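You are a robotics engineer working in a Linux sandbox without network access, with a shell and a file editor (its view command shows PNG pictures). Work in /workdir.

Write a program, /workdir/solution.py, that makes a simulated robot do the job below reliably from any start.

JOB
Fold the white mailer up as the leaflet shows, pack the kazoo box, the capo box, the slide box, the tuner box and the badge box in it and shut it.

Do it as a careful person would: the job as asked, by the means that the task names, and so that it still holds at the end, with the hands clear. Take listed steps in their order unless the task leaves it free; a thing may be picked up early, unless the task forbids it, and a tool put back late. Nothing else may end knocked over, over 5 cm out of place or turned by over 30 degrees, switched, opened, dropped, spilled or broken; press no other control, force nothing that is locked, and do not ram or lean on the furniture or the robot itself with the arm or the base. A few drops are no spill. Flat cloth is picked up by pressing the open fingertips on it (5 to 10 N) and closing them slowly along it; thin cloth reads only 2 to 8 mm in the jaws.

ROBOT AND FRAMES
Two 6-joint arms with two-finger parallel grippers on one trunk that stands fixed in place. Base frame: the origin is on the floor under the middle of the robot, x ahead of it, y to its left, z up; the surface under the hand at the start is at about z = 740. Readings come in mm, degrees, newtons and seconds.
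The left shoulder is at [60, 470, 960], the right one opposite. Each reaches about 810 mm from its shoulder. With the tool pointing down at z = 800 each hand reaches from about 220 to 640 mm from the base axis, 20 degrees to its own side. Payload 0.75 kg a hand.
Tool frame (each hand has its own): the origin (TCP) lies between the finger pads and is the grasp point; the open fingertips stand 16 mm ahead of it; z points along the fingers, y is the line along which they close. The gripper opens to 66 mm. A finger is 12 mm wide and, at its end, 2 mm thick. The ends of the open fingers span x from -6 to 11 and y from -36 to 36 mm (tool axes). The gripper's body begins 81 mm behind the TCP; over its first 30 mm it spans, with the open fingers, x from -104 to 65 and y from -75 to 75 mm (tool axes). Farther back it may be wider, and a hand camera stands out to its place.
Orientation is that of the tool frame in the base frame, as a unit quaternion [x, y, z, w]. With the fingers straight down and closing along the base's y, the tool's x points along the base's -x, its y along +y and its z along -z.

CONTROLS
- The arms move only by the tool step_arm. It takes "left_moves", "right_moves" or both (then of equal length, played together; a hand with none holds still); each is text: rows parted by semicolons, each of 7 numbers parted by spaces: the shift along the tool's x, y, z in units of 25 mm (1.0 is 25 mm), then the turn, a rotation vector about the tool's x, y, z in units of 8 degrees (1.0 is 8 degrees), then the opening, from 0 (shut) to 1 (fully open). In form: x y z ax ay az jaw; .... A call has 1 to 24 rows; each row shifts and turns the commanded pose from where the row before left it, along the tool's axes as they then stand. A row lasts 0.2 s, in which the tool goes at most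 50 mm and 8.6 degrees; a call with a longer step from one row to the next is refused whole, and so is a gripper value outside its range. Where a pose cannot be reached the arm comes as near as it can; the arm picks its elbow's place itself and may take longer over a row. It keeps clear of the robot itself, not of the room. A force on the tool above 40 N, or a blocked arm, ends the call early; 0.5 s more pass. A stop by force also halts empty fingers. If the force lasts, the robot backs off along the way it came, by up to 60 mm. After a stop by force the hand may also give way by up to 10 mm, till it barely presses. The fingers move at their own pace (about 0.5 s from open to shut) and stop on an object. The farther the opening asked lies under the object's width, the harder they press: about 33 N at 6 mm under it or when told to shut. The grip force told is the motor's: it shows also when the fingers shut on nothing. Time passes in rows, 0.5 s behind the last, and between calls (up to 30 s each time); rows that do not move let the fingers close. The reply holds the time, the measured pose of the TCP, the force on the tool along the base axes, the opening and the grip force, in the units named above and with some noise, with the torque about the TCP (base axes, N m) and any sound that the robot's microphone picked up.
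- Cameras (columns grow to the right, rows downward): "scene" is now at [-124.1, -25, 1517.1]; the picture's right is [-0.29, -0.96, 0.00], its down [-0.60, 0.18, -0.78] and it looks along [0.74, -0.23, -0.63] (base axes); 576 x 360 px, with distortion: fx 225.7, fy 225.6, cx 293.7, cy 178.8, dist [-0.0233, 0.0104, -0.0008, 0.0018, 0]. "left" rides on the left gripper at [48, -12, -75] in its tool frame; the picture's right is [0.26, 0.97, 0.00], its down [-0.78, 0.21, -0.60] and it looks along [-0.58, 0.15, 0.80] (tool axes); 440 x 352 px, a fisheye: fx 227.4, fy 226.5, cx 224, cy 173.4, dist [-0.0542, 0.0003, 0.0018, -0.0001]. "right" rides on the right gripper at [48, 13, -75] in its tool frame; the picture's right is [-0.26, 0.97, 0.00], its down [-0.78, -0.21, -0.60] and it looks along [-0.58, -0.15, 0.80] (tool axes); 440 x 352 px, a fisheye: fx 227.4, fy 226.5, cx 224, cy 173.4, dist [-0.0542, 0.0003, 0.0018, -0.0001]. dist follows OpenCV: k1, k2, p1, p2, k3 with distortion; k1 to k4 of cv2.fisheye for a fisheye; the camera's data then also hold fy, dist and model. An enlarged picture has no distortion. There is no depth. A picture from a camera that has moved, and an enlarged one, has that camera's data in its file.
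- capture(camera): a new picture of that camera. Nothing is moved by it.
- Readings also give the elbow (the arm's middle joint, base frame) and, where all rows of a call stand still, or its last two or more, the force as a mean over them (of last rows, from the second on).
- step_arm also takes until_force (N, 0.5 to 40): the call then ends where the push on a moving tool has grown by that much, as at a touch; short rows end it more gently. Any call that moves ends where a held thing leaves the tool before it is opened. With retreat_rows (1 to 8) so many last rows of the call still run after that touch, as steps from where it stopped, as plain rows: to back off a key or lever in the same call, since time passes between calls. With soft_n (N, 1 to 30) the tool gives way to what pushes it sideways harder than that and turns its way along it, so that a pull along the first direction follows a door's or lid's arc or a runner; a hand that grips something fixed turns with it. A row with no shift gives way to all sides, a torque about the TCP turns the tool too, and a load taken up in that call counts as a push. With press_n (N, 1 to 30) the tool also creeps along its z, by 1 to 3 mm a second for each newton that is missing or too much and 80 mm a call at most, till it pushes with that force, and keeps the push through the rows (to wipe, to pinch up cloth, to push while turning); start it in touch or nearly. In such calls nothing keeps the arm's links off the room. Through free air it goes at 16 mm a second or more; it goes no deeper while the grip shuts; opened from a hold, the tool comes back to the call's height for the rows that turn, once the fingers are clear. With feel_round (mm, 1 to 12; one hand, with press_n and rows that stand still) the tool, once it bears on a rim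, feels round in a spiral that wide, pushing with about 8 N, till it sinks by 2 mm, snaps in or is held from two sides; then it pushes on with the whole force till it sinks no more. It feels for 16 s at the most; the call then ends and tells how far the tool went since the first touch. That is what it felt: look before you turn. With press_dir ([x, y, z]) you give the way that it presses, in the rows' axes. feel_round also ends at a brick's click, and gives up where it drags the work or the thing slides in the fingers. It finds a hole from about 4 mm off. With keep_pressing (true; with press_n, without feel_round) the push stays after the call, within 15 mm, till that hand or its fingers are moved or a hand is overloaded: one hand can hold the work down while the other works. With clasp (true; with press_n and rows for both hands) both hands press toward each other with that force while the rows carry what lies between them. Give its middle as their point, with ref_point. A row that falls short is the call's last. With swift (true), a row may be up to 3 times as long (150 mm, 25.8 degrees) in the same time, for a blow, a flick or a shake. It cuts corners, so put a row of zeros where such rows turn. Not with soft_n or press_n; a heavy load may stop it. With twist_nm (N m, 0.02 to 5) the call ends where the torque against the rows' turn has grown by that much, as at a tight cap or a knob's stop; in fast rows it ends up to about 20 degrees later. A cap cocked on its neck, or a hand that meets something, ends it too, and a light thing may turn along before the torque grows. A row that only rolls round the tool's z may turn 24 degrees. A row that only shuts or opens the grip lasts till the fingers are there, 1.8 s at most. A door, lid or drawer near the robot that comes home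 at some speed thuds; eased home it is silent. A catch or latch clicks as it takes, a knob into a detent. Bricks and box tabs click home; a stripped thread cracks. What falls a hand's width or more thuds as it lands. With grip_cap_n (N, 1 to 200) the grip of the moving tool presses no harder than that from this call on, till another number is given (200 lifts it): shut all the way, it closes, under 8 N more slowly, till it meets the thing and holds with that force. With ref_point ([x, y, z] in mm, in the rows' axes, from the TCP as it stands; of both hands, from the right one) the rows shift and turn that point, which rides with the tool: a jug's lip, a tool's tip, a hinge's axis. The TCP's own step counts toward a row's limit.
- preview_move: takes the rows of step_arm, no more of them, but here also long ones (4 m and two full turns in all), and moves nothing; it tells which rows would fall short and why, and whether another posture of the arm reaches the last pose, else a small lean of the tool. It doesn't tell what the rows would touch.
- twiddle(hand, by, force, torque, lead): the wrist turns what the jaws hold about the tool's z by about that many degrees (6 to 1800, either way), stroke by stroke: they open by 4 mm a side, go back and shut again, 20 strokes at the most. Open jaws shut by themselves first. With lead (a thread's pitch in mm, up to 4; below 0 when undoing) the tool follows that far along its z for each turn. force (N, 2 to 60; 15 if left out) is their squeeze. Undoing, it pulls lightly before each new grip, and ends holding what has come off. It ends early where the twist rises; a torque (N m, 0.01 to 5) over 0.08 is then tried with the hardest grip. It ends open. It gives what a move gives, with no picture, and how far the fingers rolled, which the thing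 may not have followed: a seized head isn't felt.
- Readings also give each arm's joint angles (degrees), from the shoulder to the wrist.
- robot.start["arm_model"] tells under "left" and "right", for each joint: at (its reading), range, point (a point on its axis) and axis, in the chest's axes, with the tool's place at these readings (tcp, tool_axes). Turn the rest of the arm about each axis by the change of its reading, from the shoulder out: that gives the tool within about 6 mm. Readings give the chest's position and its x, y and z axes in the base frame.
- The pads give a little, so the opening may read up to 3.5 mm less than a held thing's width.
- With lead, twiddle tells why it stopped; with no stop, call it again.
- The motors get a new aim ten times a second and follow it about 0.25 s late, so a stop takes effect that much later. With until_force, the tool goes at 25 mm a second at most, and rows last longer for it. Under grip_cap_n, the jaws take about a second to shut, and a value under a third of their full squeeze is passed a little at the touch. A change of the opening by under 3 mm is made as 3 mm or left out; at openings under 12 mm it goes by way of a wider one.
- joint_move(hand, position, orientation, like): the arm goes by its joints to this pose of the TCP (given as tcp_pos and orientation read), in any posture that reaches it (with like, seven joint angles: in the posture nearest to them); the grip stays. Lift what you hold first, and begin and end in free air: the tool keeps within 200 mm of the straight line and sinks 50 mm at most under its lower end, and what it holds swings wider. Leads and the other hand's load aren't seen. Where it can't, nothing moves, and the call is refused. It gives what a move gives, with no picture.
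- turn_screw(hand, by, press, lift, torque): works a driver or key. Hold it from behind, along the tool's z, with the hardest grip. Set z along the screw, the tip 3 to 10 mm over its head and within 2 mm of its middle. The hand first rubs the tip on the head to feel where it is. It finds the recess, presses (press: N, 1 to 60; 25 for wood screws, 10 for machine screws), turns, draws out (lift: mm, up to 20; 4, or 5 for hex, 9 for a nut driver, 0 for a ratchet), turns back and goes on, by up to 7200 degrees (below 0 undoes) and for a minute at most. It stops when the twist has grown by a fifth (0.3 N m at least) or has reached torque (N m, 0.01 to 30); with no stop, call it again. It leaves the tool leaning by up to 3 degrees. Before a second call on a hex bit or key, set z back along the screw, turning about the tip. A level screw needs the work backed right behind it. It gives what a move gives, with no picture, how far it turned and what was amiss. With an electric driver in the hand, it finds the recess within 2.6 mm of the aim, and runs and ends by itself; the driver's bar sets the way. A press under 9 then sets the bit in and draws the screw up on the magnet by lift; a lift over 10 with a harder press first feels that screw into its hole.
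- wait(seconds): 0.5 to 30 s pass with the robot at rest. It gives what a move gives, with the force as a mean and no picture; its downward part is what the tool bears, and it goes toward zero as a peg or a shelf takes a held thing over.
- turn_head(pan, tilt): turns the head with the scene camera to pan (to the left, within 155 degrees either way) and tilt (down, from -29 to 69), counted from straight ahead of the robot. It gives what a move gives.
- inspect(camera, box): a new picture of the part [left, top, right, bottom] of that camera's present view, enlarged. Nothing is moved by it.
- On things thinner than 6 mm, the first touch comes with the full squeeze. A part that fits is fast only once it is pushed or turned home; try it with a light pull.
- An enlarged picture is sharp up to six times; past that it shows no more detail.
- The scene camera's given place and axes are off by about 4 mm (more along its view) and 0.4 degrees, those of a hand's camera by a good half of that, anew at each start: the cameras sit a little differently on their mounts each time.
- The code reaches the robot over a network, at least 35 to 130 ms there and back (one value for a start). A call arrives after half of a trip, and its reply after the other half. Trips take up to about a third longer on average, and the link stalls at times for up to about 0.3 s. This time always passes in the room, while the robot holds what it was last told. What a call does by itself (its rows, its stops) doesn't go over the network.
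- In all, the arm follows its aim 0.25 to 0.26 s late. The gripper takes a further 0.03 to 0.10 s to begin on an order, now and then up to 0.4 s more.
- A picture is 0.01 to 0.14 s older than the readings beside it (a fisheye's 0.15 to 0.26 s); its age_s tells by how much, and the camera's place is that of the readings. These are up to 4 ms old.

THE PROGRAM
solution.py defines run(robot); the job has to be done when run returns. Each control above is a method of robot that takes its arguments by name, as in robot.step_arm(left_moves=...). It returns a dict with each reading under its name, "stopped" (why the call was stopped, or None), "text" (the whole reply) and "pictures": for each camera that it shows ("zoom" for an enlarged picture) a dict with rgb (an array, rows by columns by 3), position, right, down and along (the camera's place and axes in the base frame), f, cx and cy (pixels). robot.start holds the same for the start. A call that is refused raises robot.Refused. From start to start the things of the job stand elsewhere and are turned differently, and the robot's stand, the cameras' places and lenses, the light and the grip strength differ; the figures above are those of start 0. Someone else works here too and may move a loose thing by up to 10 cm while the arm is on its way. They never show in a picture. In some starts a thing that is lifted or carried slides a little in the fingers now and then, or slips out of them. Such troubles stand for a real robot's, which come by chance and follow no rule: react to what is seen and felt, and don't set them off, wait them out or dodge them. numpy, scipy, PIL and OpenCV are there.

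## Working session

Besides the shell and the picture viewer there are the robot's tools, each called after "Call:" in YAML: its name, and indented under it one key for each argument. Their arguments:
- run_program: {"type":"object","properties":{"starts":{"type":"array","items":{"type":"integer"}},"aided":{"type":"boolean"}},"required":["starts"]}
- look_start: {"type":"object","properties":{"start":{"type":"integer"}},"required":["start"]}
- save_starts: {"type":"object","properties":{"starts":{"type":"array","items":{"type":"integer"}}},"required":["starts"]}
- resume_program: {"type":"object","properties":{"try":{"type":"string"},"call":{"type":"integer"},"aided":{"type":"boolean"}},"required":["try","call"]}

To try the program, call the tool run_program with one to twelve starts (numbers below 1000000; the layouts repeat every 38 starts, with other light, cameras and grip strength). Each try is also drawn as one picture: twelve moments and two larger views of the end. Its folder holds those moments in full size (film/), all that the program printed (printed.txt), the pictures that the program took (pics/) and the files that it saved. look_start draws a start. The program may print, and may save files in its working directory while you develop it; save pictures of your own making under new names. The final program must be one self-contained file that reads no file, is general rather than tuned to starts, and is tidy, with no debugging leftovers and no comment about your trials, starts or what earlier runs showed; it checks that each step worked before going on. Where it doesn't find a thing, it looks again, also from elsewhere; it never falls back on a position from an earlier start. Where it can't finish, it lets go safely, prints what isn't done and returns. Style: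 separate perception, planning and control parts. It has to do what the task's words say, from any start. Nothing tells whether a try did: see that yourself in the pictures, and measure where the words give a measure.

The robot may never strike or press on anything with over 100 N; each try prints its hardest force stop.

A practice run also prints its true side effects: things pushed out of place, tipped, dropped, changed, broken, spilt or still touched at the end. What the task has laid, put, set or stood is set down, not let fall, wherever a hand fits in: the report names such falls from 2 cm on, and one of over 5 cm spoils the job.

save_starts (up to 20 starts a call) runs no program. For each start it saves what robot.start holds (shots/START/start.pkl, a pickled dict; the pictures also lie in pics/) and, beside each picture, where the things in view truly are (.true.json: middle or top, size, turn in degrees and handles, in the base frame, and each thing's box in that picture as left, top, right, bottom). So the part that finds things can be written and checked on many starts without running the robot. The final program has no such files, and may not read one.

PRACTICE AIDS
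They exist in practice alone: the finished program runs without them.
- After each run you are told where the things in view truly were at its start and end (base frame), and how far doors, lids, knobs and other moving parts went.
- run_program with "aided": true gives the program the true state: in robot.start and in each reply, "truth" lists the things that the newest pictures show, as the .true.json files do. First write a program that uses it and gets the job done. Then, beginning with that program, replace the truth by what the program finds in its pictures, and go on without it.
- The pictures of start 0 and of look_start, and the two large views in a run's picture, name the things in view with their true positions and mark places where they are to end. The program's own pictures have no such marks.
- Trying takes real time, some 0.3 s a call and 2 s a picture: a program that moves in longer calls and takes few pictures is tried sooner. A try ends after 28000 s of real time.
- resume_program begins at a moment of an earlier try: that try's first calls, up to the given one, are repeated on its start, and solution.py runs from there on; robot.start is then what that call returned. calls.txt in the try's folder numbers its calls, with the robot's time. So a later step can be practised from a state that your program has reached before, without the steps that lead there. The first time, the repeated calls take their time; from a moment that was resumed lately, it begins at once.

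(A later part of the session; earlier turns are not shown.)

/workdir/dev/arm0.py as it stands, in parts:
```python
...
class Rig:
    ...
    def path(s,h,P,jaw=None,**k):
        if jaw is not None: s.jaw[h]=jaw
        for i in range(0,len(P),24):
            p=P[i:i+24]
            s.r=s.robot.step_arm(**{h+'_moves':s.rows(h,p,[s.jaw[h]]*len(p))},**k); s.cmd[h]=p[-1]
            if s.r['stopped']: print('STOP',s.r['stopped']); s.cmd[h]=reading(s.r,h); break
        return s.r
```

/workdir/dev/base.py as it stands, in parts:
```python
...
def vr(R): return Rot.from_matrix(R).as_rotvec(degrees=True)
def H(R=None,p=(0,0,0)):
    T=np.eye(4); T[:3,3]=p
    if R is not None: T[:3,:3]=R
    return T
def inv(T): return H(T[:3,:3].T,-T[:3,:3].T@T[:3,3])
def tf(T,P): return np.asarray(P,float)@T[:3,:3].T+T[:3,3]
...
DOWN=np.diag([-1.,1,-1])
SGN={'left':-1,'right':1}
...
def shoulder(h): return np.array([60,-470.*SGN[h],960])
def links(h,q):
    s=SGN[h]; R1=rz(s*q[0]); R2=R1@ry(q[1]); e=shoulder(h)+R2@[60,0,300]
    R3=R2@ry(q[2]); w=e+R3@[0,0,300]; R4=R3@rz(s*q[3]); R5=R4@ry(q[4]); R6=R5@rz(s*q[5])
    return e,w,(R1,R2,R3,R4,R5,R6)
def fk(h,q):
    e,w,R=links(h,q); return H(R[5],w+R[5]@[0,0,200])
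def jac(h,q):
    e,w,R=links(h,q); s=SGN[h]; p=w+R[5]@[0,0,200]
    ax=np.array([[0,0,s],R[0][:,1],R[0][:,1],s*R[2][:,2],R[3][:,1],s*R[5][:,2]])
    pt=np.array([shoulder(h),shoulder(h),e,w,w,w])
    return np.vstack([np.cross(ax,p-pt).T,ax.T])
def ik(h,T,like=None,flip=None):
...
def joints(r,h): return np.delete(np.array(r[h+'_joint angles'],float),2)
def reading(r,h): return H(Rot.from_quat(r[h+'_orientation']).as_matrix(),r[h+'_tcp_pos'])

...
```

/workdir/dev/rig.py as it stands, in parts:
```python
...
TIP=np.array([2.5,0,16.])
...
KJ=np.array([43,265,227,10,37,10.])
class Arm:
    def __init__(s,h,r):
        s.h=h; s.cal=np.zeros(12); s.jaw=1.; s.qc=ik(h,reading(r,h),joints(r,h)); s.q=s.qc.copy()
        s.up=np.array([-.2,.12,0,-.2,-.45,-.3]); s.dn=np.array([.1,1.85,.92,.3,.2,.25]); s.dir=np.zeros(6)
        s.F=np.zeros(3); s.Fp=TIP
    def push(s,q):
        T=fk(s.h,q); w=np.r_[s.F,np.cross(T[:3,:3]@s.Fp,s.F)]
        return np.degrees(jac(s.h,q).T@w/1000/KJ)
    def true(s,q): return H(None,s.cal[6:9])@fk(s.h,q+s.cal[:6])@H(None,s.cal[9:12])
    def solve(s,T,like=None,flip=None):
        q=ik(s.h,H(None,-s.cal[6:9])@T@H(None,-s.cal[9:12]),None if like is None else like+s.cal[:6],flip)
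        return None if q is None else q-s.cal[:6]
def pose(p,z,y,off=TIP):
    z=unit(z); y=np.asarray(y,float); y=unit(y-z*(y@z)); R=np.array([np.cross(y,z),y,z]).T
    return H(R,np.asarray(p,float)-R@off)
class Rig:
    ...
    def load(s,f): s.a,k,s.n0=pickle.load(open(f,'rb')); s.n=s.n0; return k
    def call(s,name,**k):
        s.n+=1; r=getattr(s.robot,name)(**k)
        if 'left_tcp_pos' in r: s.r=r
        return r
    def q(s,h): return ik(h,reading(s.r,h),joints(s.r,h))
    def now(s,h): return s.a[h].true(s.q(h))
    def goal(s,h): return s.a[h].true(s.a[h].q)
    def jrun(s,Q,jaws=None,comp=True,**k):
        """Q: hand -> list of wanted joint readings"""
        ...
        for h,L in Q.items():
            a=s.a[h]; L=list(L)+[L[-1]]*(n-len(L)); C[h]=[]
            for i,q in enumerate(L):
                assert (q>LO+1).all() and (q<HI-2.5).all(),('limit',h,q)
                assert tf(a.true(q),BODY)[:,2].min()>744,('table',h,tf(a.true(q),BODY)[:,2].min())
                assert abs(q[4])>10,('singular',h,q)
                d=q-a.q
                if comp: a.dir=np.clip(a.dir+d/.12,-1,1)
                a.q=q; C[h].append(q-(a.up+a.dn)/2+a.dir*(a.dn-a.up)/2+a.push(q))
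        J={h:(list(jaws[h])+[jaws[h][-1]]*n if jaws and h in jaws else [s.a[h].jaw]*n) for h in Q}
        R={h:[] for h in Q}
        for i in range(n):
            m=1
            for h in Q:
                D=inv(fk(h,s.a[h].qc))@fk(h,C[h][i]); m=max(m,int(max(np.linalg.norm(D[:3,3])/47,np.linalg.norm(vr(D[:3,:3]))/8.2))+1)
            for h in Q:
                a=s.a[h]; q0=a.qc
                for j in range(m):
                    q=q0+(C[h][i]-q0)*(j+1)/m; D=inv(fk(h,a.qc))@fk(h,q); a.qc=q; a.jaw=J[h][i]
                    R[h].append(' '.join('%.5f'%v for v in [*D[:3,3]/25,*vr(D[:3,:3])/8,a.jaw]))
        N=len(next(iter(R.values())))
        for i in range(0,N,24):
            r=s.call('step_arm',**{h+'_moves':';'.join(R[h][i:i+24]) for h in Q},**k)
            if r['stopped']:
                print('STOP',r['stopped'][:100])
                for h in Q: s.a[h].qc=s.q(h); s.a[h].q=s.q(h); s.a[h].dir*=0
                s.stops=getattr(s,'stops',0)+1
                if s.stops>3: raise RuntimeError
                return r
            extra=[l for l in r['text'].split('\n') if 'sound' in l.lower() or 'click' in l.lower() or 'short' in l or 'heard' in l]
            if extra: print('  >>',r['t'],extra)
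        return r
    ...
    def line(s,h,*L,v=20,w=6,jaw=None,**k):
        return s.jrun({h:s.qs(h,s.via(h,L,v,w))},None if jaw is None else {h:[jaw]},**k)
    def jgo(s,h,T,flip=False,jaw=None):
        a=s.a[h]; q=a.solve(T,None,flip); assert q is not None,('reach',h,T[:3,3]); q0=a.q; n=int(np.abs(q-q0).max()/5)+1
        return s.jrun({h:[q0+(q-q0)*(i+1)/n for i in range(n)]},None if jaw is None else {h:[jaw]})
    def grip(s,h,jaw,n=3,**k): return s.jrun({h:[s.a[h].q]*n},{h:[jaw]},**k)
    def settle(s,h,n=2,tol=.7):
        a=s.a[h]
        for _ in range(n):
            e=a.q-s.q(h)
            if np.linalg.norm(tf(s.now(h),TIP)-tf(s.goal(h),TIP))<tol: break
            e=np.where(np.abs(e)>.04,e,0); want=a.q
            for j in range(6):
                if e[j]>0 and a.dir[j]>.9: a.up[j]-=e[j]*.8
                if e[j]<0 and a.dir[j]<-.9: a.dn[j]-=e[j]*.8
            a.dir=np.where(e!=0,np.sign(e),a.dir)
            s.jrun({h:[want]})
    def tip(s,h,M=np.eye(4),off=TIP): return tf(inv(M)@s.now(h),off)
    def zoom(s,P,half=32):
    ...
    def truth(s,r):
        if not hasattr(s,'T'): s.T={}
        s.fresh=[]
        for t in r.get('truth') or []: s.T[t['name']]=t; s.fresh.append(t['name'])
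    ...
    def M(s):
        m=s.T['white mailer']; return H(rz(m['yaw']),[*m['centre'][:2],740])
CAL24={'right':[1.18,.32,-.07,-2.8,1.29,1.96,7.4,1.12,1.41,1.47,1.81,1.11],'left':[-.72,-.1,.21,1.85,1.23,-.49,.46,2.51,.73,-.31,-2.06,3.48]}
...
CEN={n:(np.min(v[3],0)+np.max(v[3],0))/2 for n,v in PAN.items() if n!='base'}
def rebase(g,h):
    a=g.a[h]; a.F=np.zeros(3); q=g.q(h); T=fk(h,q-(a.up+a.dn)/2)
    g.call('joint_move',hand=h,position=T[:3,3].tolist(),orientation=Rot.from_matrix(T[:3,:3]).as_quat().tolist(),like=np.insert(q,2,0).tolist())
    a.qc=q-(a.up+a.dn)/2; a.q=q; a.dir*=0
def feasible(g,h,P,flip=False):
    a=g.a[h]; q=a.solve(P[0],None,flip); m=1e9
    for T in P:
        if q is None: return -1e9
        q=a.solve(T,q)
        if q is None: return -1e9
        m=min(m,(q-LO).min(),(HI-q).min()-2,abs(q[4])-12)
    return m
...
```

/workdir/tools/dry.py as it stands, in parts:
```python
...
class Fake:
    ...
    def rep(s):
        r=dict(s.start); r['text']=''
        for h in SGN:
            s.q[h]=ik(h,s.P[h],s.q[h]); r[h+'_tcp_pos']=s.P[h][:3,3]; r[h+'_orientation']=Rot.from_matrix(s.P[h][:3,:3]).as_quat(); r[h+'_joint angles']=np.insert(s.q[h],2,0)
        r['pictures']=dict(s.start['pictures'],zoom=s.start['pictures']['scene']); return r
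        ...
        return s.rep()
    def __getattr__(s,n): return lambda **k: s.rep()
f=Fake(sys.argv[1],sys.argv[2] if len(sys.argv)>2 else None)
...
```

Call:
run_program:
  starts: [0,2]
  aided: true

```text
start 0: the program ran to its end; ended at 532 s after 263 calls; force stops 0; side effects: none; picture: runs/024_start0/film.png
truly, at the start (base frame, mm): white mailer middle [492.0, -301.0, 741.0], turned -165.0 degrees; kazoo box middle [610.0, 35.0, 760.0], turned -129.0 degrees; white mailer inside top [492.0, -303.0, 743.0], turned -165.0 degrees; capo box middle [556.0, 84.0, 759.0], turned -136.0 degrees; slide box middle [501.0, 133.0, 761.0], turned -127.0 degrees; tuner box middle [473.0, 217.0, 760.0], turned -135.0 degrees; badge box middle [414.0, 151.0, 758.0], turned -128.0 degrees; white mailer right front ear middle [333.0, -222.0, 741.0], turned to -0.0 degrees (shut 90.0, open 0.0); white mailer inner wall middle [446.0, -130.0, 741.0], turned to -0.0 degrees (shut 90.0, open 0.0); white mailer wall top middle [453.0, -158.0, 741.0], turned to -0.0 degrees (shut 90.0, open 0.0); white mailer front wall middle [461.0, -187.0, 741.0], turned to -0.0 degrees (shut 90.0, open 0.0); order board middle [522.0, 114.0, 744.0], turned -132.0 degrees; white mailer right side middle [363.0, -335.0, 741.0], turned to 0.0 degrees (shut 90.0, open 0.0); white mailer left front ear middle [590.0, -153.0, 741.0], turned to -0.0 degrees (shut 90.0, open 0.0); white mailer right back ear middle [393.0, -449.0, 741.0], turned to 0.0 degrees (shut 90.0, open 0.0); white mailer left side middle [620.0, -267.0, 741.0], turned to 0.0 degrees (shut 90.0, open 0.0)
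truly, at the end (base frame, mm): white mailer middle [492.0, -301.0, 741.0], turned -165.0 degrees; kazoo box middle [610.0, 35.0, 760.0], turned -129.0 degrees; white mailer inside top [492.0, -303.0, 743.0], turned -165.0 degrees; capo box middle [556.0, 84.0, 759.0], turned -136.0 degrees; slide box middle [501.0, 133.0, 761.0], turned -127.0 degrees; tuner box middle [473.0, 217.0, 760.0], turned -135.0 degrees; badge box middle [414.0, 151.0, 758.0], turned -128.0 degrees; white mailer right back ear middle [393.0, -449.0, 741.0], turned to 0.0 degrees (shut 90.0, open 0.0); white mailer right lid wing middle [433.0, -560.0, 741.0], turned to 0.0 degrees (shut 90.0, open 0.0); white mailer right side middle [363.0, -335.0, 741.0], turned to 0.0 degrees (shut 90.0, open 0.0); white mailer back wall middle [522.0, -415.0, 741.0], turned to -0.0 degrees (shut 90.0, open 0.0); white mailer lid middle [551.0, -525.0, 741.0], turned to 0.0 degrees (shut 90.0, open 0.0); white mailer right front ear middle [333.0, -222.0, 741.0], turned to -0.0 degrees (shut 90.0, open 0.0)
truly, parts that move: white mailer right front ear turns from 90 (shut) to 0 (open) degrees: -0 at the start, -0 to -0 on the way, -0 at the end; white mailer inner wall turns from 90 (shut) to 0 (open) degrees: -0 at the start, -0 to -0 on the way, -0 at the end; white mailer wall top turns from 90 (shut) to 0 (open) degrees: -0 at the start, -0 to -0 on the way, -0 at the end; white mailer front wall turns from 90 (shut) to 0 (open) degrees: -0 at the start, -0 to -0 on the way, -0 at the end; white mailer right side turns from 90 (shut) to 0 (open) degrees: 0 at the start, 0 to 0 on the way, 0 at the end; white mailer left front ear turns from 90 (shut) to 0 (open) degrees: -0 at the start, -0 to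 -0 on the way, -0 at the end; white mailer right back ear turns from 90 (shut) to 0 (open) degrees: 0 at the start, 0 to 0 on the way, 0 at the end; white mailer left side turns from 90 (shut) to 0 (open) degrees: 0 at the start, 0 to 0 on the way, 0 at the end

start 2: the program ran to its end; ended at 523 s after 263 calls; force stops 0; side effects: none; picture: runs/024_start2/film.png
truly, at the start (base frame, mm): white mailer middle [529.0, -347.0, 741.0], turned 168.0 degrees; kazoo box middle [489.0, 241.0, 760.0], turned 29.0 degrees; white mailer inside top [528.0, -349.0, 743.0], turned 168.0 degrees; capo box middle [521.0, 176.0, 759.0], turned 22.0 degrees; slide box middle [554.0, 110.0, 761.0], turned 31.0 degrees; tuner box middle [548.0, 22.0, 760.0], turned 23.0 degrees; badge box middle [627.0, 61.0, 758.0], turned 30.0 degrees; white mailer right front ear middle [423.0, -205.0, 741.0], turned to -0.0 degrees (shut 90.0, open 0.0); white mailer right side middle [398.0, -319.0, 741.0], turned to 0.0 degrees (shut 90.0, open 0.0); white mailer front wall middle [553.0, -232.0, 741.0], turned to -0.0 degrees (shut 90.0, open 0.0); white mailer wall top middle [560.0, -203.0, 741.0], turned to -0.0 degrees (shut 90.0, open 0.0); white mailer inner wall middle [566.0, -174.0, 741.0], turned to -0.0 degrees (shut 90.0, open 0.0); white mailer right back ear middle [374.0, -434.0, 741.0], turned to 0.0 degrees (shut 90.0, open 0.0); white mailer back wall middle [504.0, -463.0, 741.0], turned to -0.0 degrees (shut 90.0, open 0.0); order board middle [541.0, 135.0, 744.0], turned 26.0 degrees; white mailer left front ear middle [683.0, -260.0, 741.0], turned to -0.0 degrees (shut 90.0, open 0.0)
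truly, at the end (base frame, mm): white mailer middle [529.0, -347.0, 741.0], turned 168.0 degrees; kazoo box middle [489.0, 241.0, 760.0], turned 29.0 degrees; white mailer inside top [528.0, -349.0, 743.0], turned 168.0 degrees; capo box middle [521.0, 176.0, 759.0], turned 22.0 degrees; slide box middle [554.0, 110.0, 761.0], turned 31.0 degrees; tuner box middle [548.0, 22.0, 760.0], turned 23.0 degrees; badge box middle [627.0, 61.0, 758.0], turned 30.0 degrees; white mailer right lid wing middle [359.0, -551.0, 741.0], turned to 0.0 degrees (shut 90.0, open 0.0); white mailer right back ear middle [374.0, -434.0, 741.0], turned to 0.0 degrees (shut 90.0, open 0.0); white mailer lid middle [480.0, -573.0, 741.0], turned to 0.0 degrees (shut 90.0, open 0.0); white mailer right side middle [398.0, -319.0, 741.0], turned to 0.0 degrees (shut 90.0, open 0.0); white mailer back wall middle [504.0, -463.0, 741.0], turned to -0.0 degrees (shut 90.0, open 0.0); white mailer lid flap middle [457.0, -680.0, 741.0], turned to 0.0 degrees (shut 90.0, open 0.0)
truly, parts that move: white mailer right front ear turns from 90 (shut) to 0 (open) degrees: -0 at the start, -0 to -0 on the way, -0 at the end; white mailer right side turns from 90 (shut) to 0 (open) degrees: 0 at the start, 0 to 0 on the way, 0 at the end; white mailer front wall turns from 90 (shut) to 0 (open) degrees: -0 at the start, -0 to -0 on the way, -0 at the end; white mailer wall top turns from 90 (shut) to 0 (open) degrees: -0 at the start, -0 to -0 on the way, -0 at the end; white mailer inner wall turns from 90 (shut) to 0 (open) degrees: -0 at the start, -0 to -0 on the way, -0 at the end; white mailer right back ear turns from 90 (shut) to 0 (open) degrees: 0 at the start, 0 to 0 on the way, 0 at the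 end; white mailer back wall turns from 90 (shut) to 0 (open) degrees: -0 at the start, -0 to -0 on the way, -0 at the end; white mailer left front ear turns from 90 (shut) to 0 (open) degrees: -0 at the start, -0 to -0 on the way, -0 at the end
```

```bash
cd /workdir; cat > tools/plot.py <<'E'
import numpy as np,cv2
def scatter(panels,out,cols=3,W=500,Hh=330):
    ims=[]
    for title,series in panels:
        im=np.full((Hh,W,3),255,'u1'); X=np.concatenate([s[0] for s in series]); Y=np.concatenate([s[1] for s in series])
        x0,x1,y0,y1=X.min(),X.max()+1e-6,Y.min(),Y.max()+1e-6
        f=lambda x,y:(int(45+(x-x0)/(x1-x0)*(W-55)),int(Hh-22-(y-y0)/(y1-y0)*(Hh-45)))
        for t in np.linspace(0,1,5):
            y=y0+t*(y1-y0); x=x0+t*(x1-x0); cv2.line(im,f(x0,y),f(x1,y),(225,)*3); cv2.putText(im,'%.2f'%y,(0,f(x0,y)[1]+4),0,.38,(0,0,0)); cv2.putText(im,'%.1f'%x,(f(x,y0)[0]-22,Hh-5),0,.38,(0,0,0))
        for x,y,c in series:
            for a,b in zip(x,y): cv2.circle(im,f(a,b),2,c,-1)
        cv2.putText(im,title,(50,14),0,.5,(0,0,0)); ims.append(im)
    while len(ims)%cols: ims.append(ims[0]*0)
    cv2.imwrite(out,np.vstack([np.hstack(ims[i:i+cols]) for i in range(0,len(ims),cols)]))
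E
cat > tools/fr2.py <<'E'
import sys; sys.path[:0]=['/workdir/dev','/workdir/tools']
from rig import *; from plot import scatter
def grav(h,q):
    e,w,R=links(h,q); s=SGN[h]; S=shoulder(h); z=R[5][:,2]
    ax=np.array([[0,0,s],R[0][:,1],R[0][:,1],s*R[2][:,2],R[3][:,1],s*R[5][:,2]]); pt=[S,S,e,w,w,w]
    t=np.zeros(6)
    for k,m,p in ((1,.79,S+R[1]@[20,0,205]),(2,.74,e+(w-e)*.6),(5,.95,w+z*90)):
        for j in range(k+1): t[j]+=np.cross(p-pt[j],[0,0,-9.81*m])@ax[j]/1000
    return t
D=[]
for st in (0,2):
    for h,d,n,qc,q,f,t in pickle.load(open(f'runs/024_start{st}/fr.pkl','rb')): D.append(((st//2)*2+(h=='right'),d,n,q-qc,grav(h,q),jac(h,q).T@np.r_[f,np.array(t)*1000]/1000))
grp,d,n,e,G,tau=[np.array([x[i] for x in D]) for i in range(6)]
col=[(255,0,0),(0,160,0),(0,0,255),(0,170,220)]
if __name__=='__main__':
    P=[]
    for j in range(6):
        x=G[:,j] if j in(1,2,3,4) else G[:,1]
        P.append((f'J{j+1} err vs grav',[(x[m]+np.where(d[m,j]>0,0,.02),e[m,j],col[k]) for k in range(4) for m in [(grp==k)&(n>0)&(np.abs(d[:,j])>1)]]))
    for j in range(6):
        P.append((f'J{j+1} tau vs err',[(e[m,j],tau[m,j],col[k]) for k in range(4) for m in [(grp==k)]]))
    scatter(P,'view/a.png')
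E
python3 tools/fr2.py
```

```text
(no output)
```

View /workdir/view/a.png

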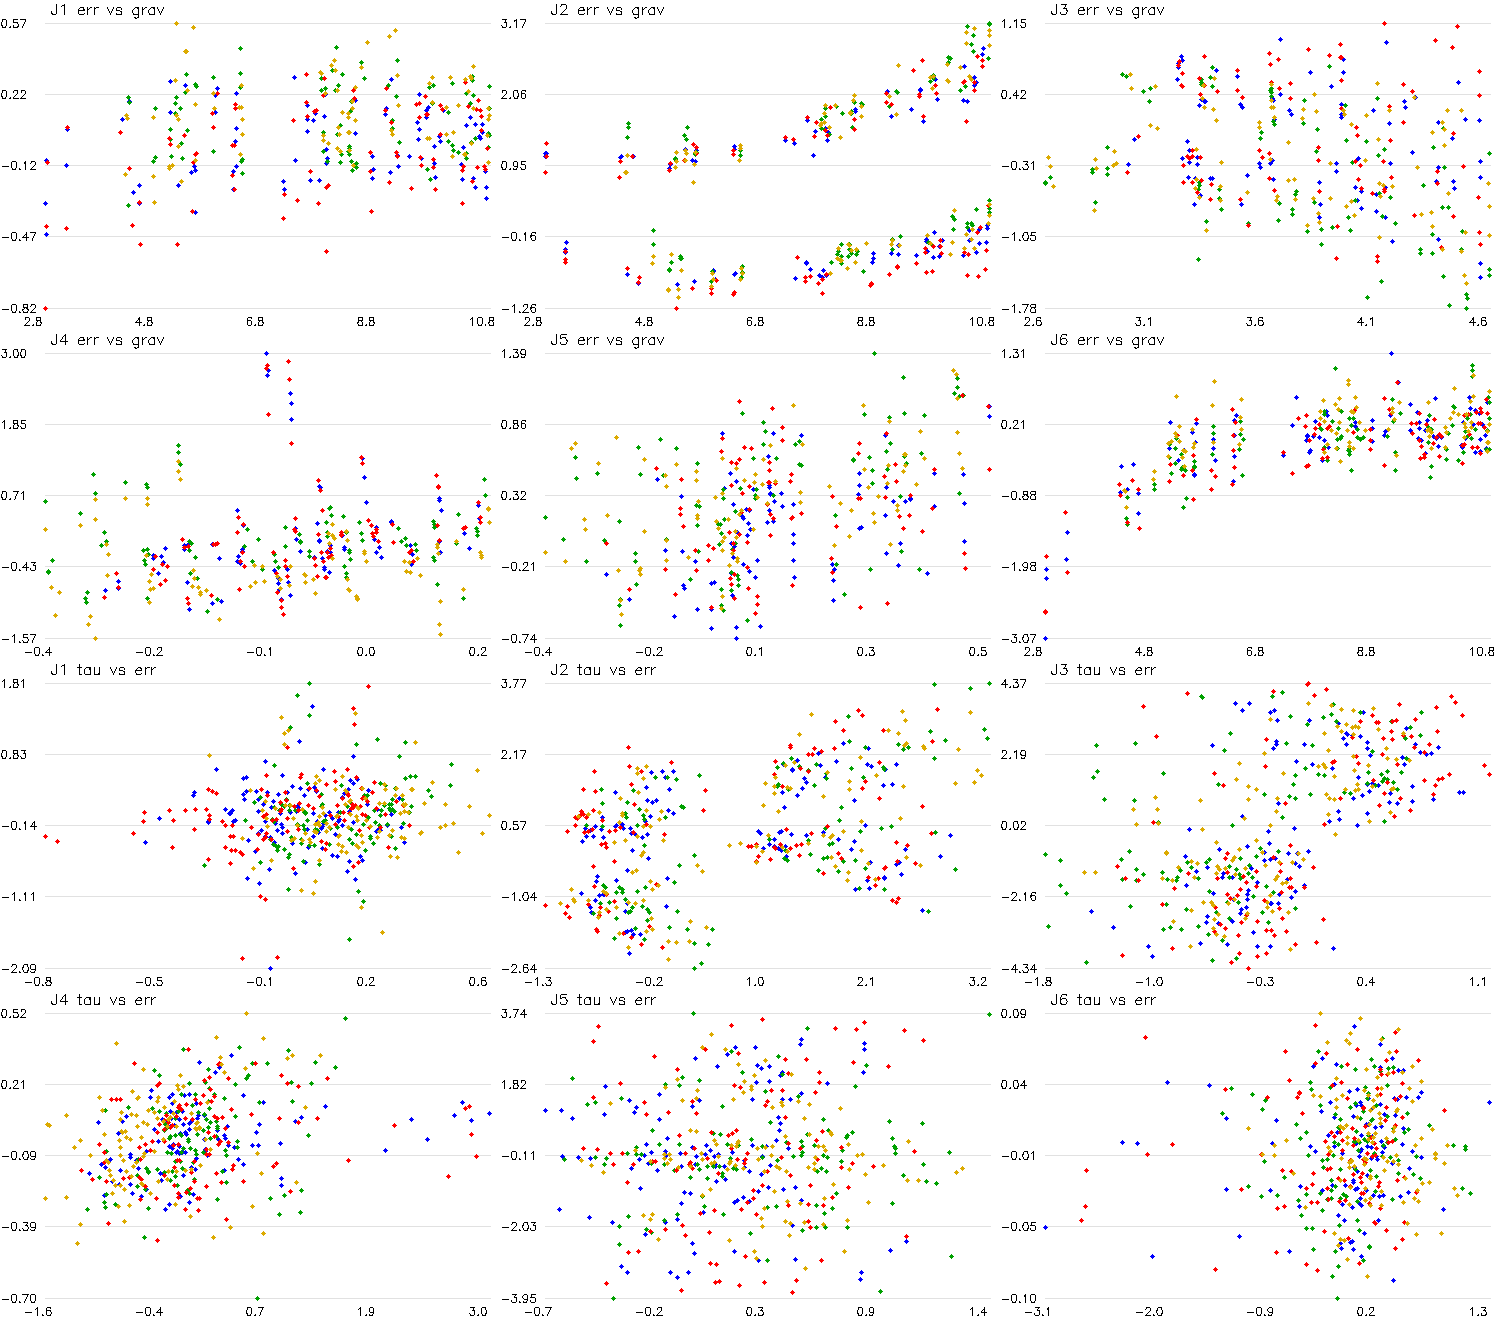

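```bash
cd /workdir; cat > tools/fr3.py <<'E'
import sys; sys.path[:0]=['/workdir/dev','/workdir/tools']
from fr2 import grav,col; from rig import *; from plot import scatter
from scipy.optimize import least_squares
np.set_printoptions(precision=3)
rows=[]
for st in (0,2):
    s0=pickle.load(open(f'shots/{st}/start.pkl','rb')); log=pickle.load(open(f'runs/024_start{st}/fr.pkl','rb'))
    for h in SGN:
        L=[l for l in log if l[0]==h]; T0=reading(s0,h); d=np.array([l[1] for l in L]); n=np.array([l[2] for l in L]); G=np.array([grav(h,l[4]) for l in L]); Q=np.array([l[4] for l in L])
        def err(x): 
            X=T0@H(rv(x[3:]),x[:3])@inv(T0); return np.array([l[4]-ik(h,X@fk(h,l[3]),l[3]) for l in L])
        def feats(j):
            s=np.sign(d[:,j]); g=G[:,j]
            return np.c_[s,g,s*np.abs(g)] if j in(1,2,3,4) else np.c_[s]
        ok=lambda j:(np.abs(d[:,j])>1)&(n>0)
        def res(x,show=False):
            E=err(x); R=[]
            for j in range(6):
                A=feats(j)[ok(j)]; c=np.linalg.lstsq(A,E[ok(j),j],rcond=None)[0]; R.append(E[ok(j),j]-A@c)
                if show: print('  J',j+1,c,'rms %.3f'%R[-1].std())
            return np.concatenate(R)
        x=least_squares(res,np.zeros(6),x_scale=[1,1,1,.1,.1,.1],diff_step=None).x; Tc=T0@H(rv(x[3:]),x[:3]); print(st,h,x,Tc[:3,3],vr(DOWN.T@Tc[:3,:3]),joints(s0,h)-ik(h,Tc)); res(x,True)
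        rows.append((err(x),d,n,G,Q,np.array([l[5] for l in L]),np.array([l[6] for l in L]),h))
pickle.dump(rows,open('view/fr.pkl','wb'))
P=[]
for j in range(6): P.append((f'J{j+1} err vs grav',[(G[m,j if j in(1,2,3,4) else 1],E[m,j],col[k]) for k,(E,d,n,G,*_) in enumerate(rows) for m in [(n>0)&(np.abs(d[:,j])>1)]]))
for j in range(6): P.append((f'J{j+1} err vs rows*dir',[((n*np.sign(d[:,j])+k*.15+(n==0)*12*np.sign(d[:,j]))[m],E[m,j],col[k]) for k,(E,d,n,G,*_) in enumerate(rows) for m in [(np.abs(d[:,j])>1)]]))
scatter(P,'view/a.png')
E
python3 tools/fr3.py
```

```text
0 left [ 0.095  0.208 -8.791  0.974 -0.899 -0.014] [ 332.776  121.52  1030.393] [ 0.402 -0.44   0.101] [ 0.008  1.073  0.161  0.098  0.054 -0.092]
  J 1 [-0.146] rms 0.087
  J 2 [-0.618  0.178 -0.062] rms 0.167
  J 3 [-0.406  0.078 -0.   ] rms 0.286
  J 4 [-0.135  0.653 -0.114] rms 0.185
  J 5 [-0.282  0.314  0.085] rms 0.227
  J 6 [-0.194] rms 0.220
0 right [-0.021  0.995 -8.086 -0.936 -0.803 -0.096] [ 324.37  -141.124 1033.476] [-0.363 -0.459 -0.097] [-0.067  0.902  0.384  0.03  -0.015 -0.074]
  J 1 [-0.156] rms 0.090
  J 2 [-0.509  0.168 -0.074] rms 0.148
  J 3 [-0.777  0.101  0.089] rms 0.256
  J 4 [-0.141  0.397 -0.344] rms 0.189
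  J 5 [-0.378  0.359  0.373] rms 0.234
  J 6 [-0.215] rms 0.243
2 left [ 0.185  0.633 -9.471  1.017 -0.859  0.029] [ 326.472  138.138 1039.477] [ 0.445 -0.515  0.03 ] [ 0.005  1.149  0.247  0.124  0.073 -0.066]
  J 1 [-0.182] rms 0.106
  J 2 [-0.646  0.185 -0.069] rms 0.220
  J 3 [-0.452  0.103 -0.011] rms 0.376
  J 4 [-0.236  0.898  0.184] rms 0.208
  J 5 [-0.349  0.101  0.481] rms 0.283
  J 6 [-0.194] rms 0.251
2 right [-0.08   1.127 -8.53  -0.571 -0.986 -0.094] [ 415.365 -230.921  999.822] [-0.227 -0.413 -0.094] [-0.151  0.965  0.337  0.042 -0.034 -0.162]
  J 1 [-0.139] rms 0.114
  J 2 [-0.431  0.174 -0.086] rms 0.182
  J 3 [-0.606  0.079  0.072] rms 0.324
  J 4 [-0.218  0.291 -0.09 ] rms 0.178
  J 5 [-0.212  0.437  0.058] rms 0.250
  J 6 [-0.151] rms 0.236
```

View /workdir/view/a.png

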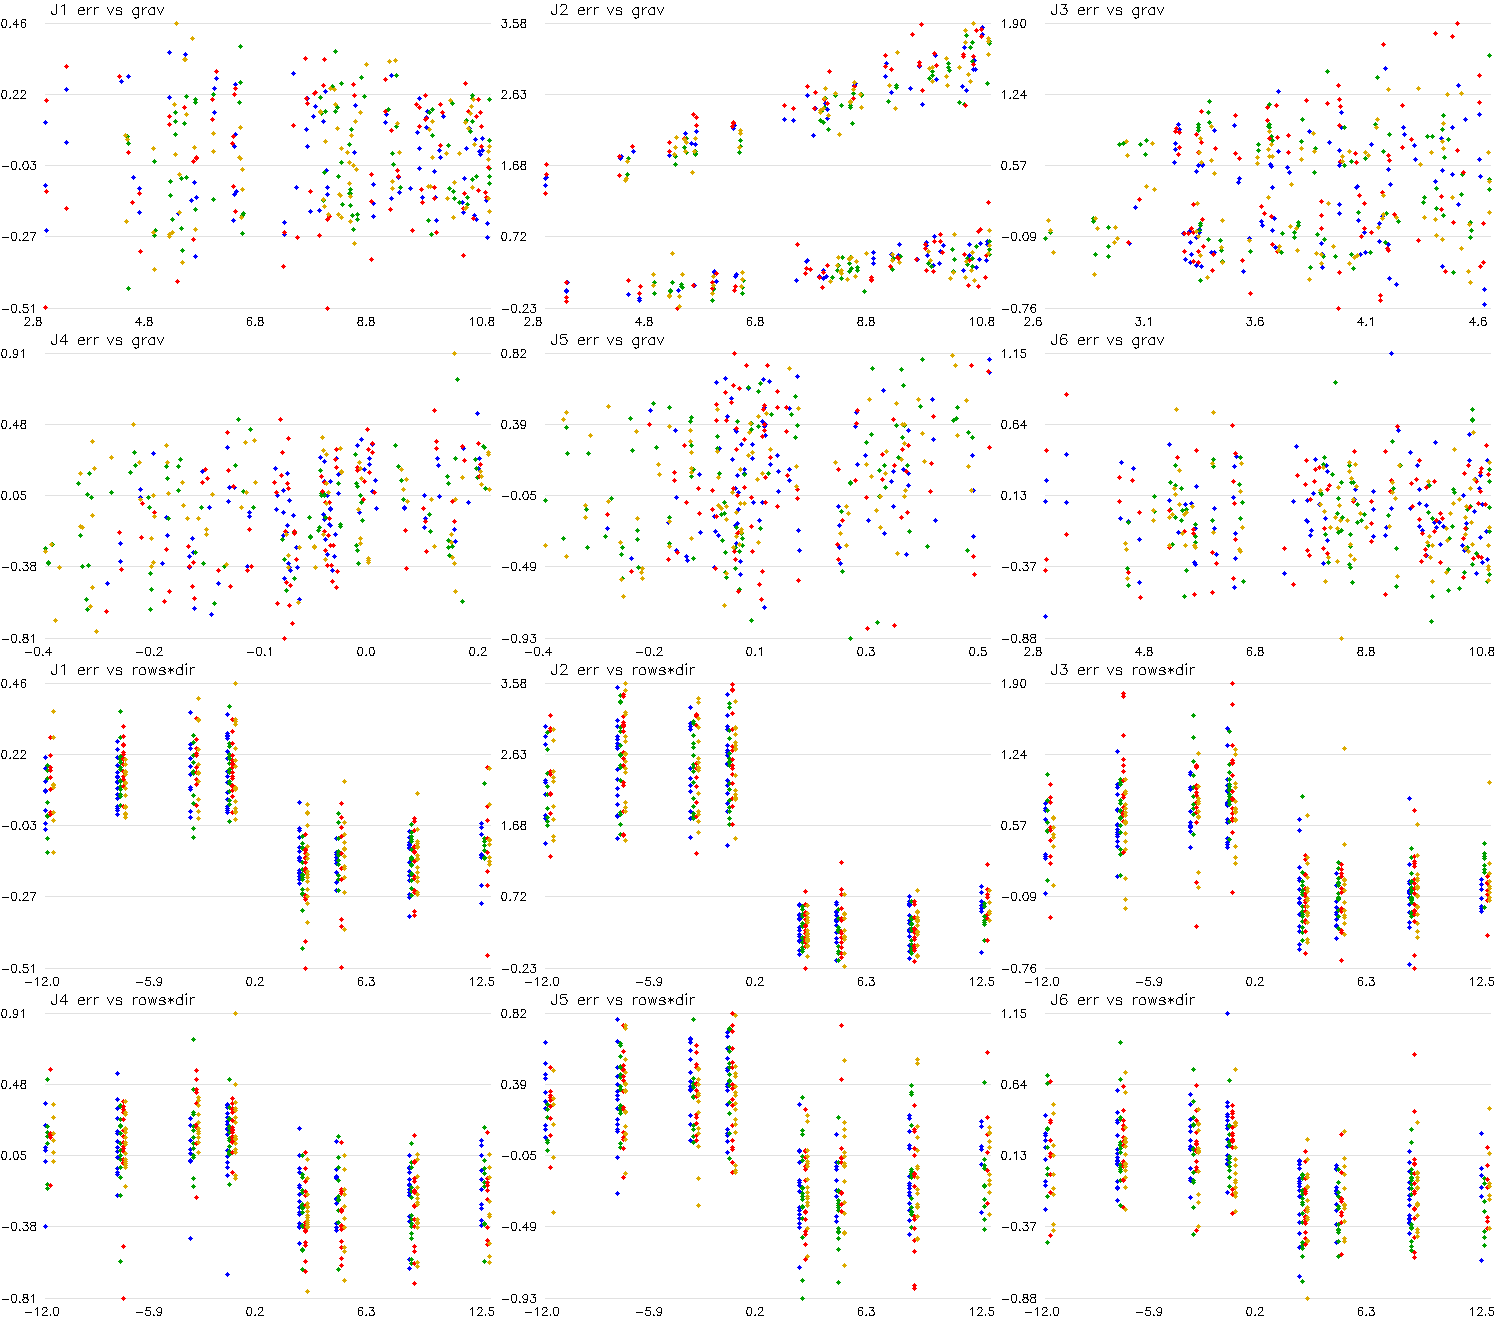

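```bash
cd /workdir; cat > tools/fr4.py <<'E'
import sys; sys.path[:0]=['/workdir/dev','/workdir/tools']
from rig import *; from plot import scatter
np.set_printoptions(precision=3)
rows=pickle.load(open('view/fr.pkl','rb'))
E,d,n,G,Q,F,T=[np.concatenate([r[i] for r in rows]) for i in range(7)]; hs=sum([[r[7]]*len(r[0]) for r in rows],[])
ok=(np.abs(d)>1).all(1)&(n>0)
J=np.array([jac(h,q) for h,q in zip(hs,Q)]); J[:,:3]/=1000
sag=np.array([0,.175,.09,.5,.3,0])
S=-np.sign(d)*np.array([.155,0,.45,.18,.28,.19]); S[:,1]=-np.sign(d[:,1])*(.55+.073*G[:,1])
def test(name,Mx,Y):
    A=(Mx*S[:,None,:])[ok].reshape(-1,6); y=Y[ok].ravel(); c=np.linalg.lstsq(A,y,rcond=None)[0]; print(name,c,'rms',(y-A@c).std(),'of',y.std())
test('pinv v',np.array([np.linalg.pinv(j[:3].T) for j in J]),F)
for lam in (0,.01,.03,.05,.1,.2):
    X=np.array([np.linalg.solve(j@j.T+lam**2*np.eye(6),j) for j in J]); test(f'full {lam} F',X[:,:3],F); test(f'full {lam} T',X[:,3:],T)
for w in (.02,.05,.1,.2):
  for lam in (.02,.05,.1):
    W=np.diag([1,1,1,w,w,w]); X=np.array([W@np.linalg.solve(W@j@j.T@W+lam**2*np.eye(6),W@j) for j in J]); test(f'w {w} {lam} F',X[:,:3],F)
E
python3 tools/fr4.py
python3 - <<'E'
import sys; sys.path[:0]=['/workdir/dev']
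from rig import *
np.set_printoptions(precision=2)
d=pickle.load(open('/workdir/runs/007_start24/cal.pkl','rb'))
for x in d[:8]:
    h=[v for v in x if isinstance(v,str)][0]; r=[v for v in x if isinstance(v,dict) and h+'_tcp_pos' in v][0]; q=joints(r,h); print(h,ik(h,reading(r,h),q)-q,reading(r,h)[:3,3]-fk(h,q)[:3,3],r[h+'_orientation'])
E
```

```text
pinv v [ 0.927  1.685  5.874 -0.059 -0.093  0.   ] rms 2.857871391655012 of 5.451684714079216
full 0 F [0.859 1.163 1.769 0.225 0.18  0.356] rms 1.9415362915878822 of 5.451684714079216
full 0 T [ 0.045  0.003 -0.049  0.181  0.414  0.031] rms 0.06315635062567236 of 0.12497438965383052
full 0.01 F [0.857 1.183 1.802 0.23  0.202 0.345] rms 1.9148020164767179 of 5.451684714079216
full 0.01 T [ 0.044  0.003 -0.049  0.182  0.417  0.031] rms 0.0628697807293131 of 0.12497438965383052
full 0.03 F [0.843 1.325 2.05  0.23  0.359 0.267] rms 1.7520265366652938 of 5.451684714079216
full 0.03 T [ 0.038  0.003 -0.049  0.189  0.442  0.033] rms 0.060993198722806896 of 0.12497438965383052
full 0.05 F [0.824 1.54  2.479 0.1   0.607 0.155] rms 1.630068775892593 of 5.451684714079216
full 0.05 T [ 0.026  0.004 -0.049  0.201  0.48   0.034] rms 0.058628930571511355 of 0.12497438965383052
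full 0.1 F [ 0.808  2.026  3.866 -0.69   1.133 -0.09 ] rms 2.0601468718949576 of 5.451684714079216
full 0.1 T [-0.026  0.007 -0.063  0.232  0.591  0.039] rms 0.055062176641783575 of 0.12497438965383052
full 0.2 F [ 0.975  2.669  7.37  -1.334  1.496 -0.234] rms 3.010934391737358 of 5.451684714079216
full 0.2 T [-0.181  0.02  -0.139  0.292  0.801  0.056] rms 0.054328232312945486 of 0.12497438965383052
w 0.02 0.02 F [ 0.773  1.795  4.773  0.397  0.312 -0.007] rms 2.441184820095216 of 5.451684714079216
w 0.02 0.05 F [ 0.902  1.775  5.858  0.051 -0.121  0.513] rms 2.793729329775539 of 5.451684714079216
w 0.02 0.1 F [ 0.975  1.906  6.685 -0.173 -0.414  1.85 ] rms 2.9202822178906094 of 5.451684714079216
w 0.05 0.02 F [0.765 1.684 3.158 0.318 1.13  0.049] rms 1.74471769352383 of 5.451684714079216
w 0.05 0.05 F [ 0.788  1.857  4.992  0.371  0.241 -0.025] rms 2.4912354887489374 of 5.451684714079216
w 0.05 0.1 F [ 0.927  1.953  6.393  0.011 -0.339  0.235] rms 2.843486200550321 of 5.451684714079216
w 0.1 0.02 F [0.815 1.434 2.322 0.366 0.631 0.234] rms 1.6584154298774847 of 5.451684714079216
w 0.1 0.05 F [ 0.758  1.849  3.851  0.446  1.051 -0.058] rms 2.0058962984735746 of 5.451684714079216
w 0.1 0.1 F [ 0.843  2.043  5.725  0.301  0.035 -0.061] rms 2.6579502911397066 of 5.451684714079216
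w 0.2 0.02 F [0.843 1.297 2.013 0.304 0.359 0.296] rms 1.7745589001805662 of 5.451684714079216
w 0.2 0.05 F [0.801 1.694 2.957 0.135 0.959 0.075] rms 1.6756235923259322 of 5.451684714079216
w 0.2 0.1 F [ 0.816  2.099  4.774  0.385  0.992 -0.136] rms 2.3562692069785123 of 5.451684714079216Traceback (most recent call last):
  File "<stdin>", line 6, in <module>
IndexError: list index out of range
```

```bash
cd /workdir; python3 - <<'E'
s=open('dev/rig.py').read()
i=s.index("class Arm:"); j=s.index("def pose(")
s=s[:i]+'''KD=np.array([.8,3.2,3.5,.18,.55,.18])
SAG=np.array([0,.175,.1,.5,.3,0]); F0=np.array([.155,.55,.45,.18,.28,.19]); F1=np.array([0,.42,0,0,0,0])
def grav(h,q):
    e,w,R=links(h,q); s=SGN[h]; S=shoulder(h); z=R[5][:,2]; t=np.zeros(6); ax=jac(h,q)[3:].T; pt=np.array([S,S,e,w,w,w])
    for k,m,p in ((2,.79,S+R[1]@[20,0,205]),(3,.74,e+(w-e)*.6),(6,.95,w+z*90)): t[:k]+=(np.cross(p-pt[:k],[0,0,-9.81*m])*ax[:k]).sum(1)/1000
    return t
def fused(r,h):
    q=joints(r,h); T=reading(r,h); P=fk(h,q); w=np.r_[[1/.25]*3,[1/.06]*3]; J=jac(h,q); J[:3]*=np.pi/180
    e=np.r_[T[:3,3]-P[:3,3],vr(T[:3,:3]@P[:3,:3].T)]; A=np.vstack([J*w[:,None],np.eye(6)/.05])
    return q+np.linalg.lstsq(A,np.r_[e*w,np.zeros(6)],rcond=None)[0]
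class Arm:
    def __init__(s,h,r):
        s.h=h; s.cal=np.zeros(12); s.jaw=1.; s.q=fused(r,h); s.qc=s.q-SAG*grav(h,s.q); s.dir=np.zeros(6); s.bias=np.zeros(6)
        s.F=np.zeros(3); s.Fp=TIP
    def command(s,q):
        T=fk(s.h,q); w=np.r_[s.F,np.cross(T[:3,:3]@s.Fp,s.F)]
        load=SAG*grav(s.h,q)-jac(s.h,q).T@w/1000/KD
        return q-load+s.dir*(F0+F1*np.abs(load))+s.bias
    def true(s,q): return H(None,s.cal[6:9])@fk(s.h,q+s.cal[:6])@H(None,s.cal[9:12])
    def solve(s,T,like=None,flip=None):
        q=ik(s.h,H(None,-s.cal[6:9])@T@H(None,-s.cal[9:12]),None if like is None else like+s.cal[:6],flip)
        return None if q is None else q-s.cal[:6]
'''+s[j:]
s=s.replace("C[h].append(q-(a.up+a.dn)/2+a.dir*(a.dn-a.up)/2+a.push(q))","C[h].append(a.command(q))")
s=s.replace("def q(s,h): return ik(h,reading(s.r,h),joints(s.r,h))","def q(s,h): return fused(s.r,h)")
i=s.index("    def settle("); j=s.index("    def tip(")
s=s[:i]+'''    def settle(s,h,n=3,tol=.8):
        a=s.a[h]
        for _ in range(n):
            e=a.q-s.q(h); D=inv(s.goal(h))@s.now(h)
            if np.linalg.norm(tf(D,TIP)-TIP)<tol and np.linalg.norm(vr(D[:3,:3]))<.3: break
            e=np.where(np.abs(e)>.06,e,0); same=e*a.dir>.9*np.abs(e)
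            a.bias+=np.where(same,e,0); a.dir=np.where(e!=0,np.sign(e),a.dir)
            s.jrun({h:[a.q]})
'''+s[j:]
i=s.index("def rebase("); j=s.index("def feasible(")
s=s[:i]+'''def rebase(g,h):
    a=g.a[h]; a.F=np.zeros(3); a.q=g.q(h); a.dir*=0; a.bias*=0; a.qc=a.command(a.q); T=fk(h,a.qc)
    g.call('joint_move',hand=h,position=T[:3,3].tolist(),orientation=Rot.from_matrix(T[:3,:3]).as_quat().tolist(),like=np.insert(a.qc,2,0).tolist())
'''+s[j:]
s=s.replace("            if r['stopped']:\n","            s.log=getattr(s,'log',[])+[(h,s.a[h].qc.copy(),s.q(h),s.a[h].q.copy(),s.a[h].dir.copy(),s.a[h].F.copy(),r[h+'_contact_force'],r[h+'_ft_torque'],joints(r,h),reading(r,h)) for h in Q if i+24>=N and not r['stopped']]\n            if r['stopped']:\n")
open('dev/rig.py','w').write(s)
E
cat > solution.py <<'E'
import sys; sys.path.insert(0,'/workdir/dev')
from rig import *
def run(robot):
    g=Rig(robot); g.truth(robot.start); M=g.M(); rng=np.random.default_rng(0)
    for h in SGN: g.a[h].cal=np.array(CAL24[h]); rebase(g,h)
    g.jgo('left',H(DOWN,[250,400,1000])); h='right'; a=g.a[h]
    try:
      for (x,y),z in (((340,-500),(0,0,-1)),((420,-560),(0,-.4,-1)),((560,-520),(.3,0,-1)),((600,-420),(0,0,-1)),((600,60),(.4,.6,-1)),((330,-480),(-.3,.3,-1))):
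        W=lambda d: pose([x,y,740+d],z,[0,1,0])
        g.jgo(h,W(130),jaw=0.); g.line(h,W(40),v=25); e0=g.tip(h)-[x,y,780]; g.settle(h); e1=g.tip(h)-[x,y,780]; g.line(h,W(8),v=8); e2=g.tip(h)-[x,y,748]
        g.line(h,W(-1),v=3); out=[]
        for F in ((0,0,-4),(0,0,-8),(0,0,-12),(0,0,-16),(5,0,-16),(0,5,-16),(-5,0,-16),(0,-5,-16),(0,0,-16),(0,0,-8),(0,0,-2)):
            a.F=np.array(F,float); g.grip(h,0.,n=3); out.append(g.r[h+'_contact_force'][2])
            if F==(0,0,-8): e3=g.tip(h)-[x,y,740]
            if np.linalg.norm(g.r[h+'_contact_force'])>32: break
        print(e0,e1,e2,e3,out,a.bias.round(2).tolist())
        a.F*=0; g.line(h,W(130))
    finally: pickle.dump(g.log,open('st.pkl','wb'))
E
python3 tools/dry.py 24
```

```text
 -0.2, -0.2, -0.2, -0.2, -0.2] [0.0, 0.0, 0.0, 0.0, 0.0, 0.0]
[-2.9 -7.6 -4.1] [-2.9 -7.6 -4.1] [-3.4 -8.6 -4. ] [-13.2  -8.3 -14. ] [-0.2, -0.2, -0.2, -0.2, -0.2, -0.2, -0.2, -0.2, -0.2, -0.2, -0.2] [0.0, 0.0, 0.0, 0.0, 0.0, 0.0]
[-2.3 -5.2 -6.2] [-2.3 -5.2 -6.2] [-2.7 -6.1 -6.1] [ -9.7  -8.4 -16.9] [-0.2, -0.2, -0.2, -0.2, -0.2, -0.2, -0.2, -0.2, -0.2, -0.2, -0.2] [0.0, 0.0, 0.0, 0.0, 0.0, 0.0]

Traceback (most recent call last):
  File "/workdir/tools/dry.py", line 33, in <module>
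    with contextlib.redirect_stdout(buf): runpy.run_path('/workdir/solution.py')['run'](f)
                                          ~~~~~~~~~~~~~~~~~~~~~~~~~~~~~~~~~~~~~~~~~~~~~^^^
  File "/workdir/solution.py", line 10, in run
    g.jgo(h,W(130),jaw=0.); g.line(h,W(40),v=25); e0=g.tip(h)-[x,y,780]; g.settle(h); e1=g.tip(h)-[x,y,780]; g.line(h,W(8),v=8); e2=g.tip(h)-[x,y,748]
    ~~~~~^^^^^^^^^^^^^^^^^
  File "/workdir/dev/rig.py", line 97, in jgo
    a=s.a[h]; q=a.solve(T,None,flip); assert q is not None,('reach',h,T[:3,3]); q0=a.q; n=int(np.abs(q-q0).max()/5)+1
                                             ^^^^^^^^^^^^^
AssertionError: ('reach', 'right', array([597.1,  52.2, 883.9]))
```

```bash
cd /workdir; sed -i 's/((600,60),(.4,.6,-1))/((570,-20),(.4,.5,-1))/' solution.py; python3 - <<'E'
s=open('tools/dry.py').read()
s=s.replace("    def __getattr__","""    def joint_move(s,hand,position,orientation,like=None):
        s.P[hand]=H(Rot.from_quat(orientation).as_matrix(),position); return s.rep()
    def __getattr__""")
open('tools/dry.py','w').write(s)
E
python3 tools/dry.py 24
```

```text
dry ok 97 calls 390 rows
```

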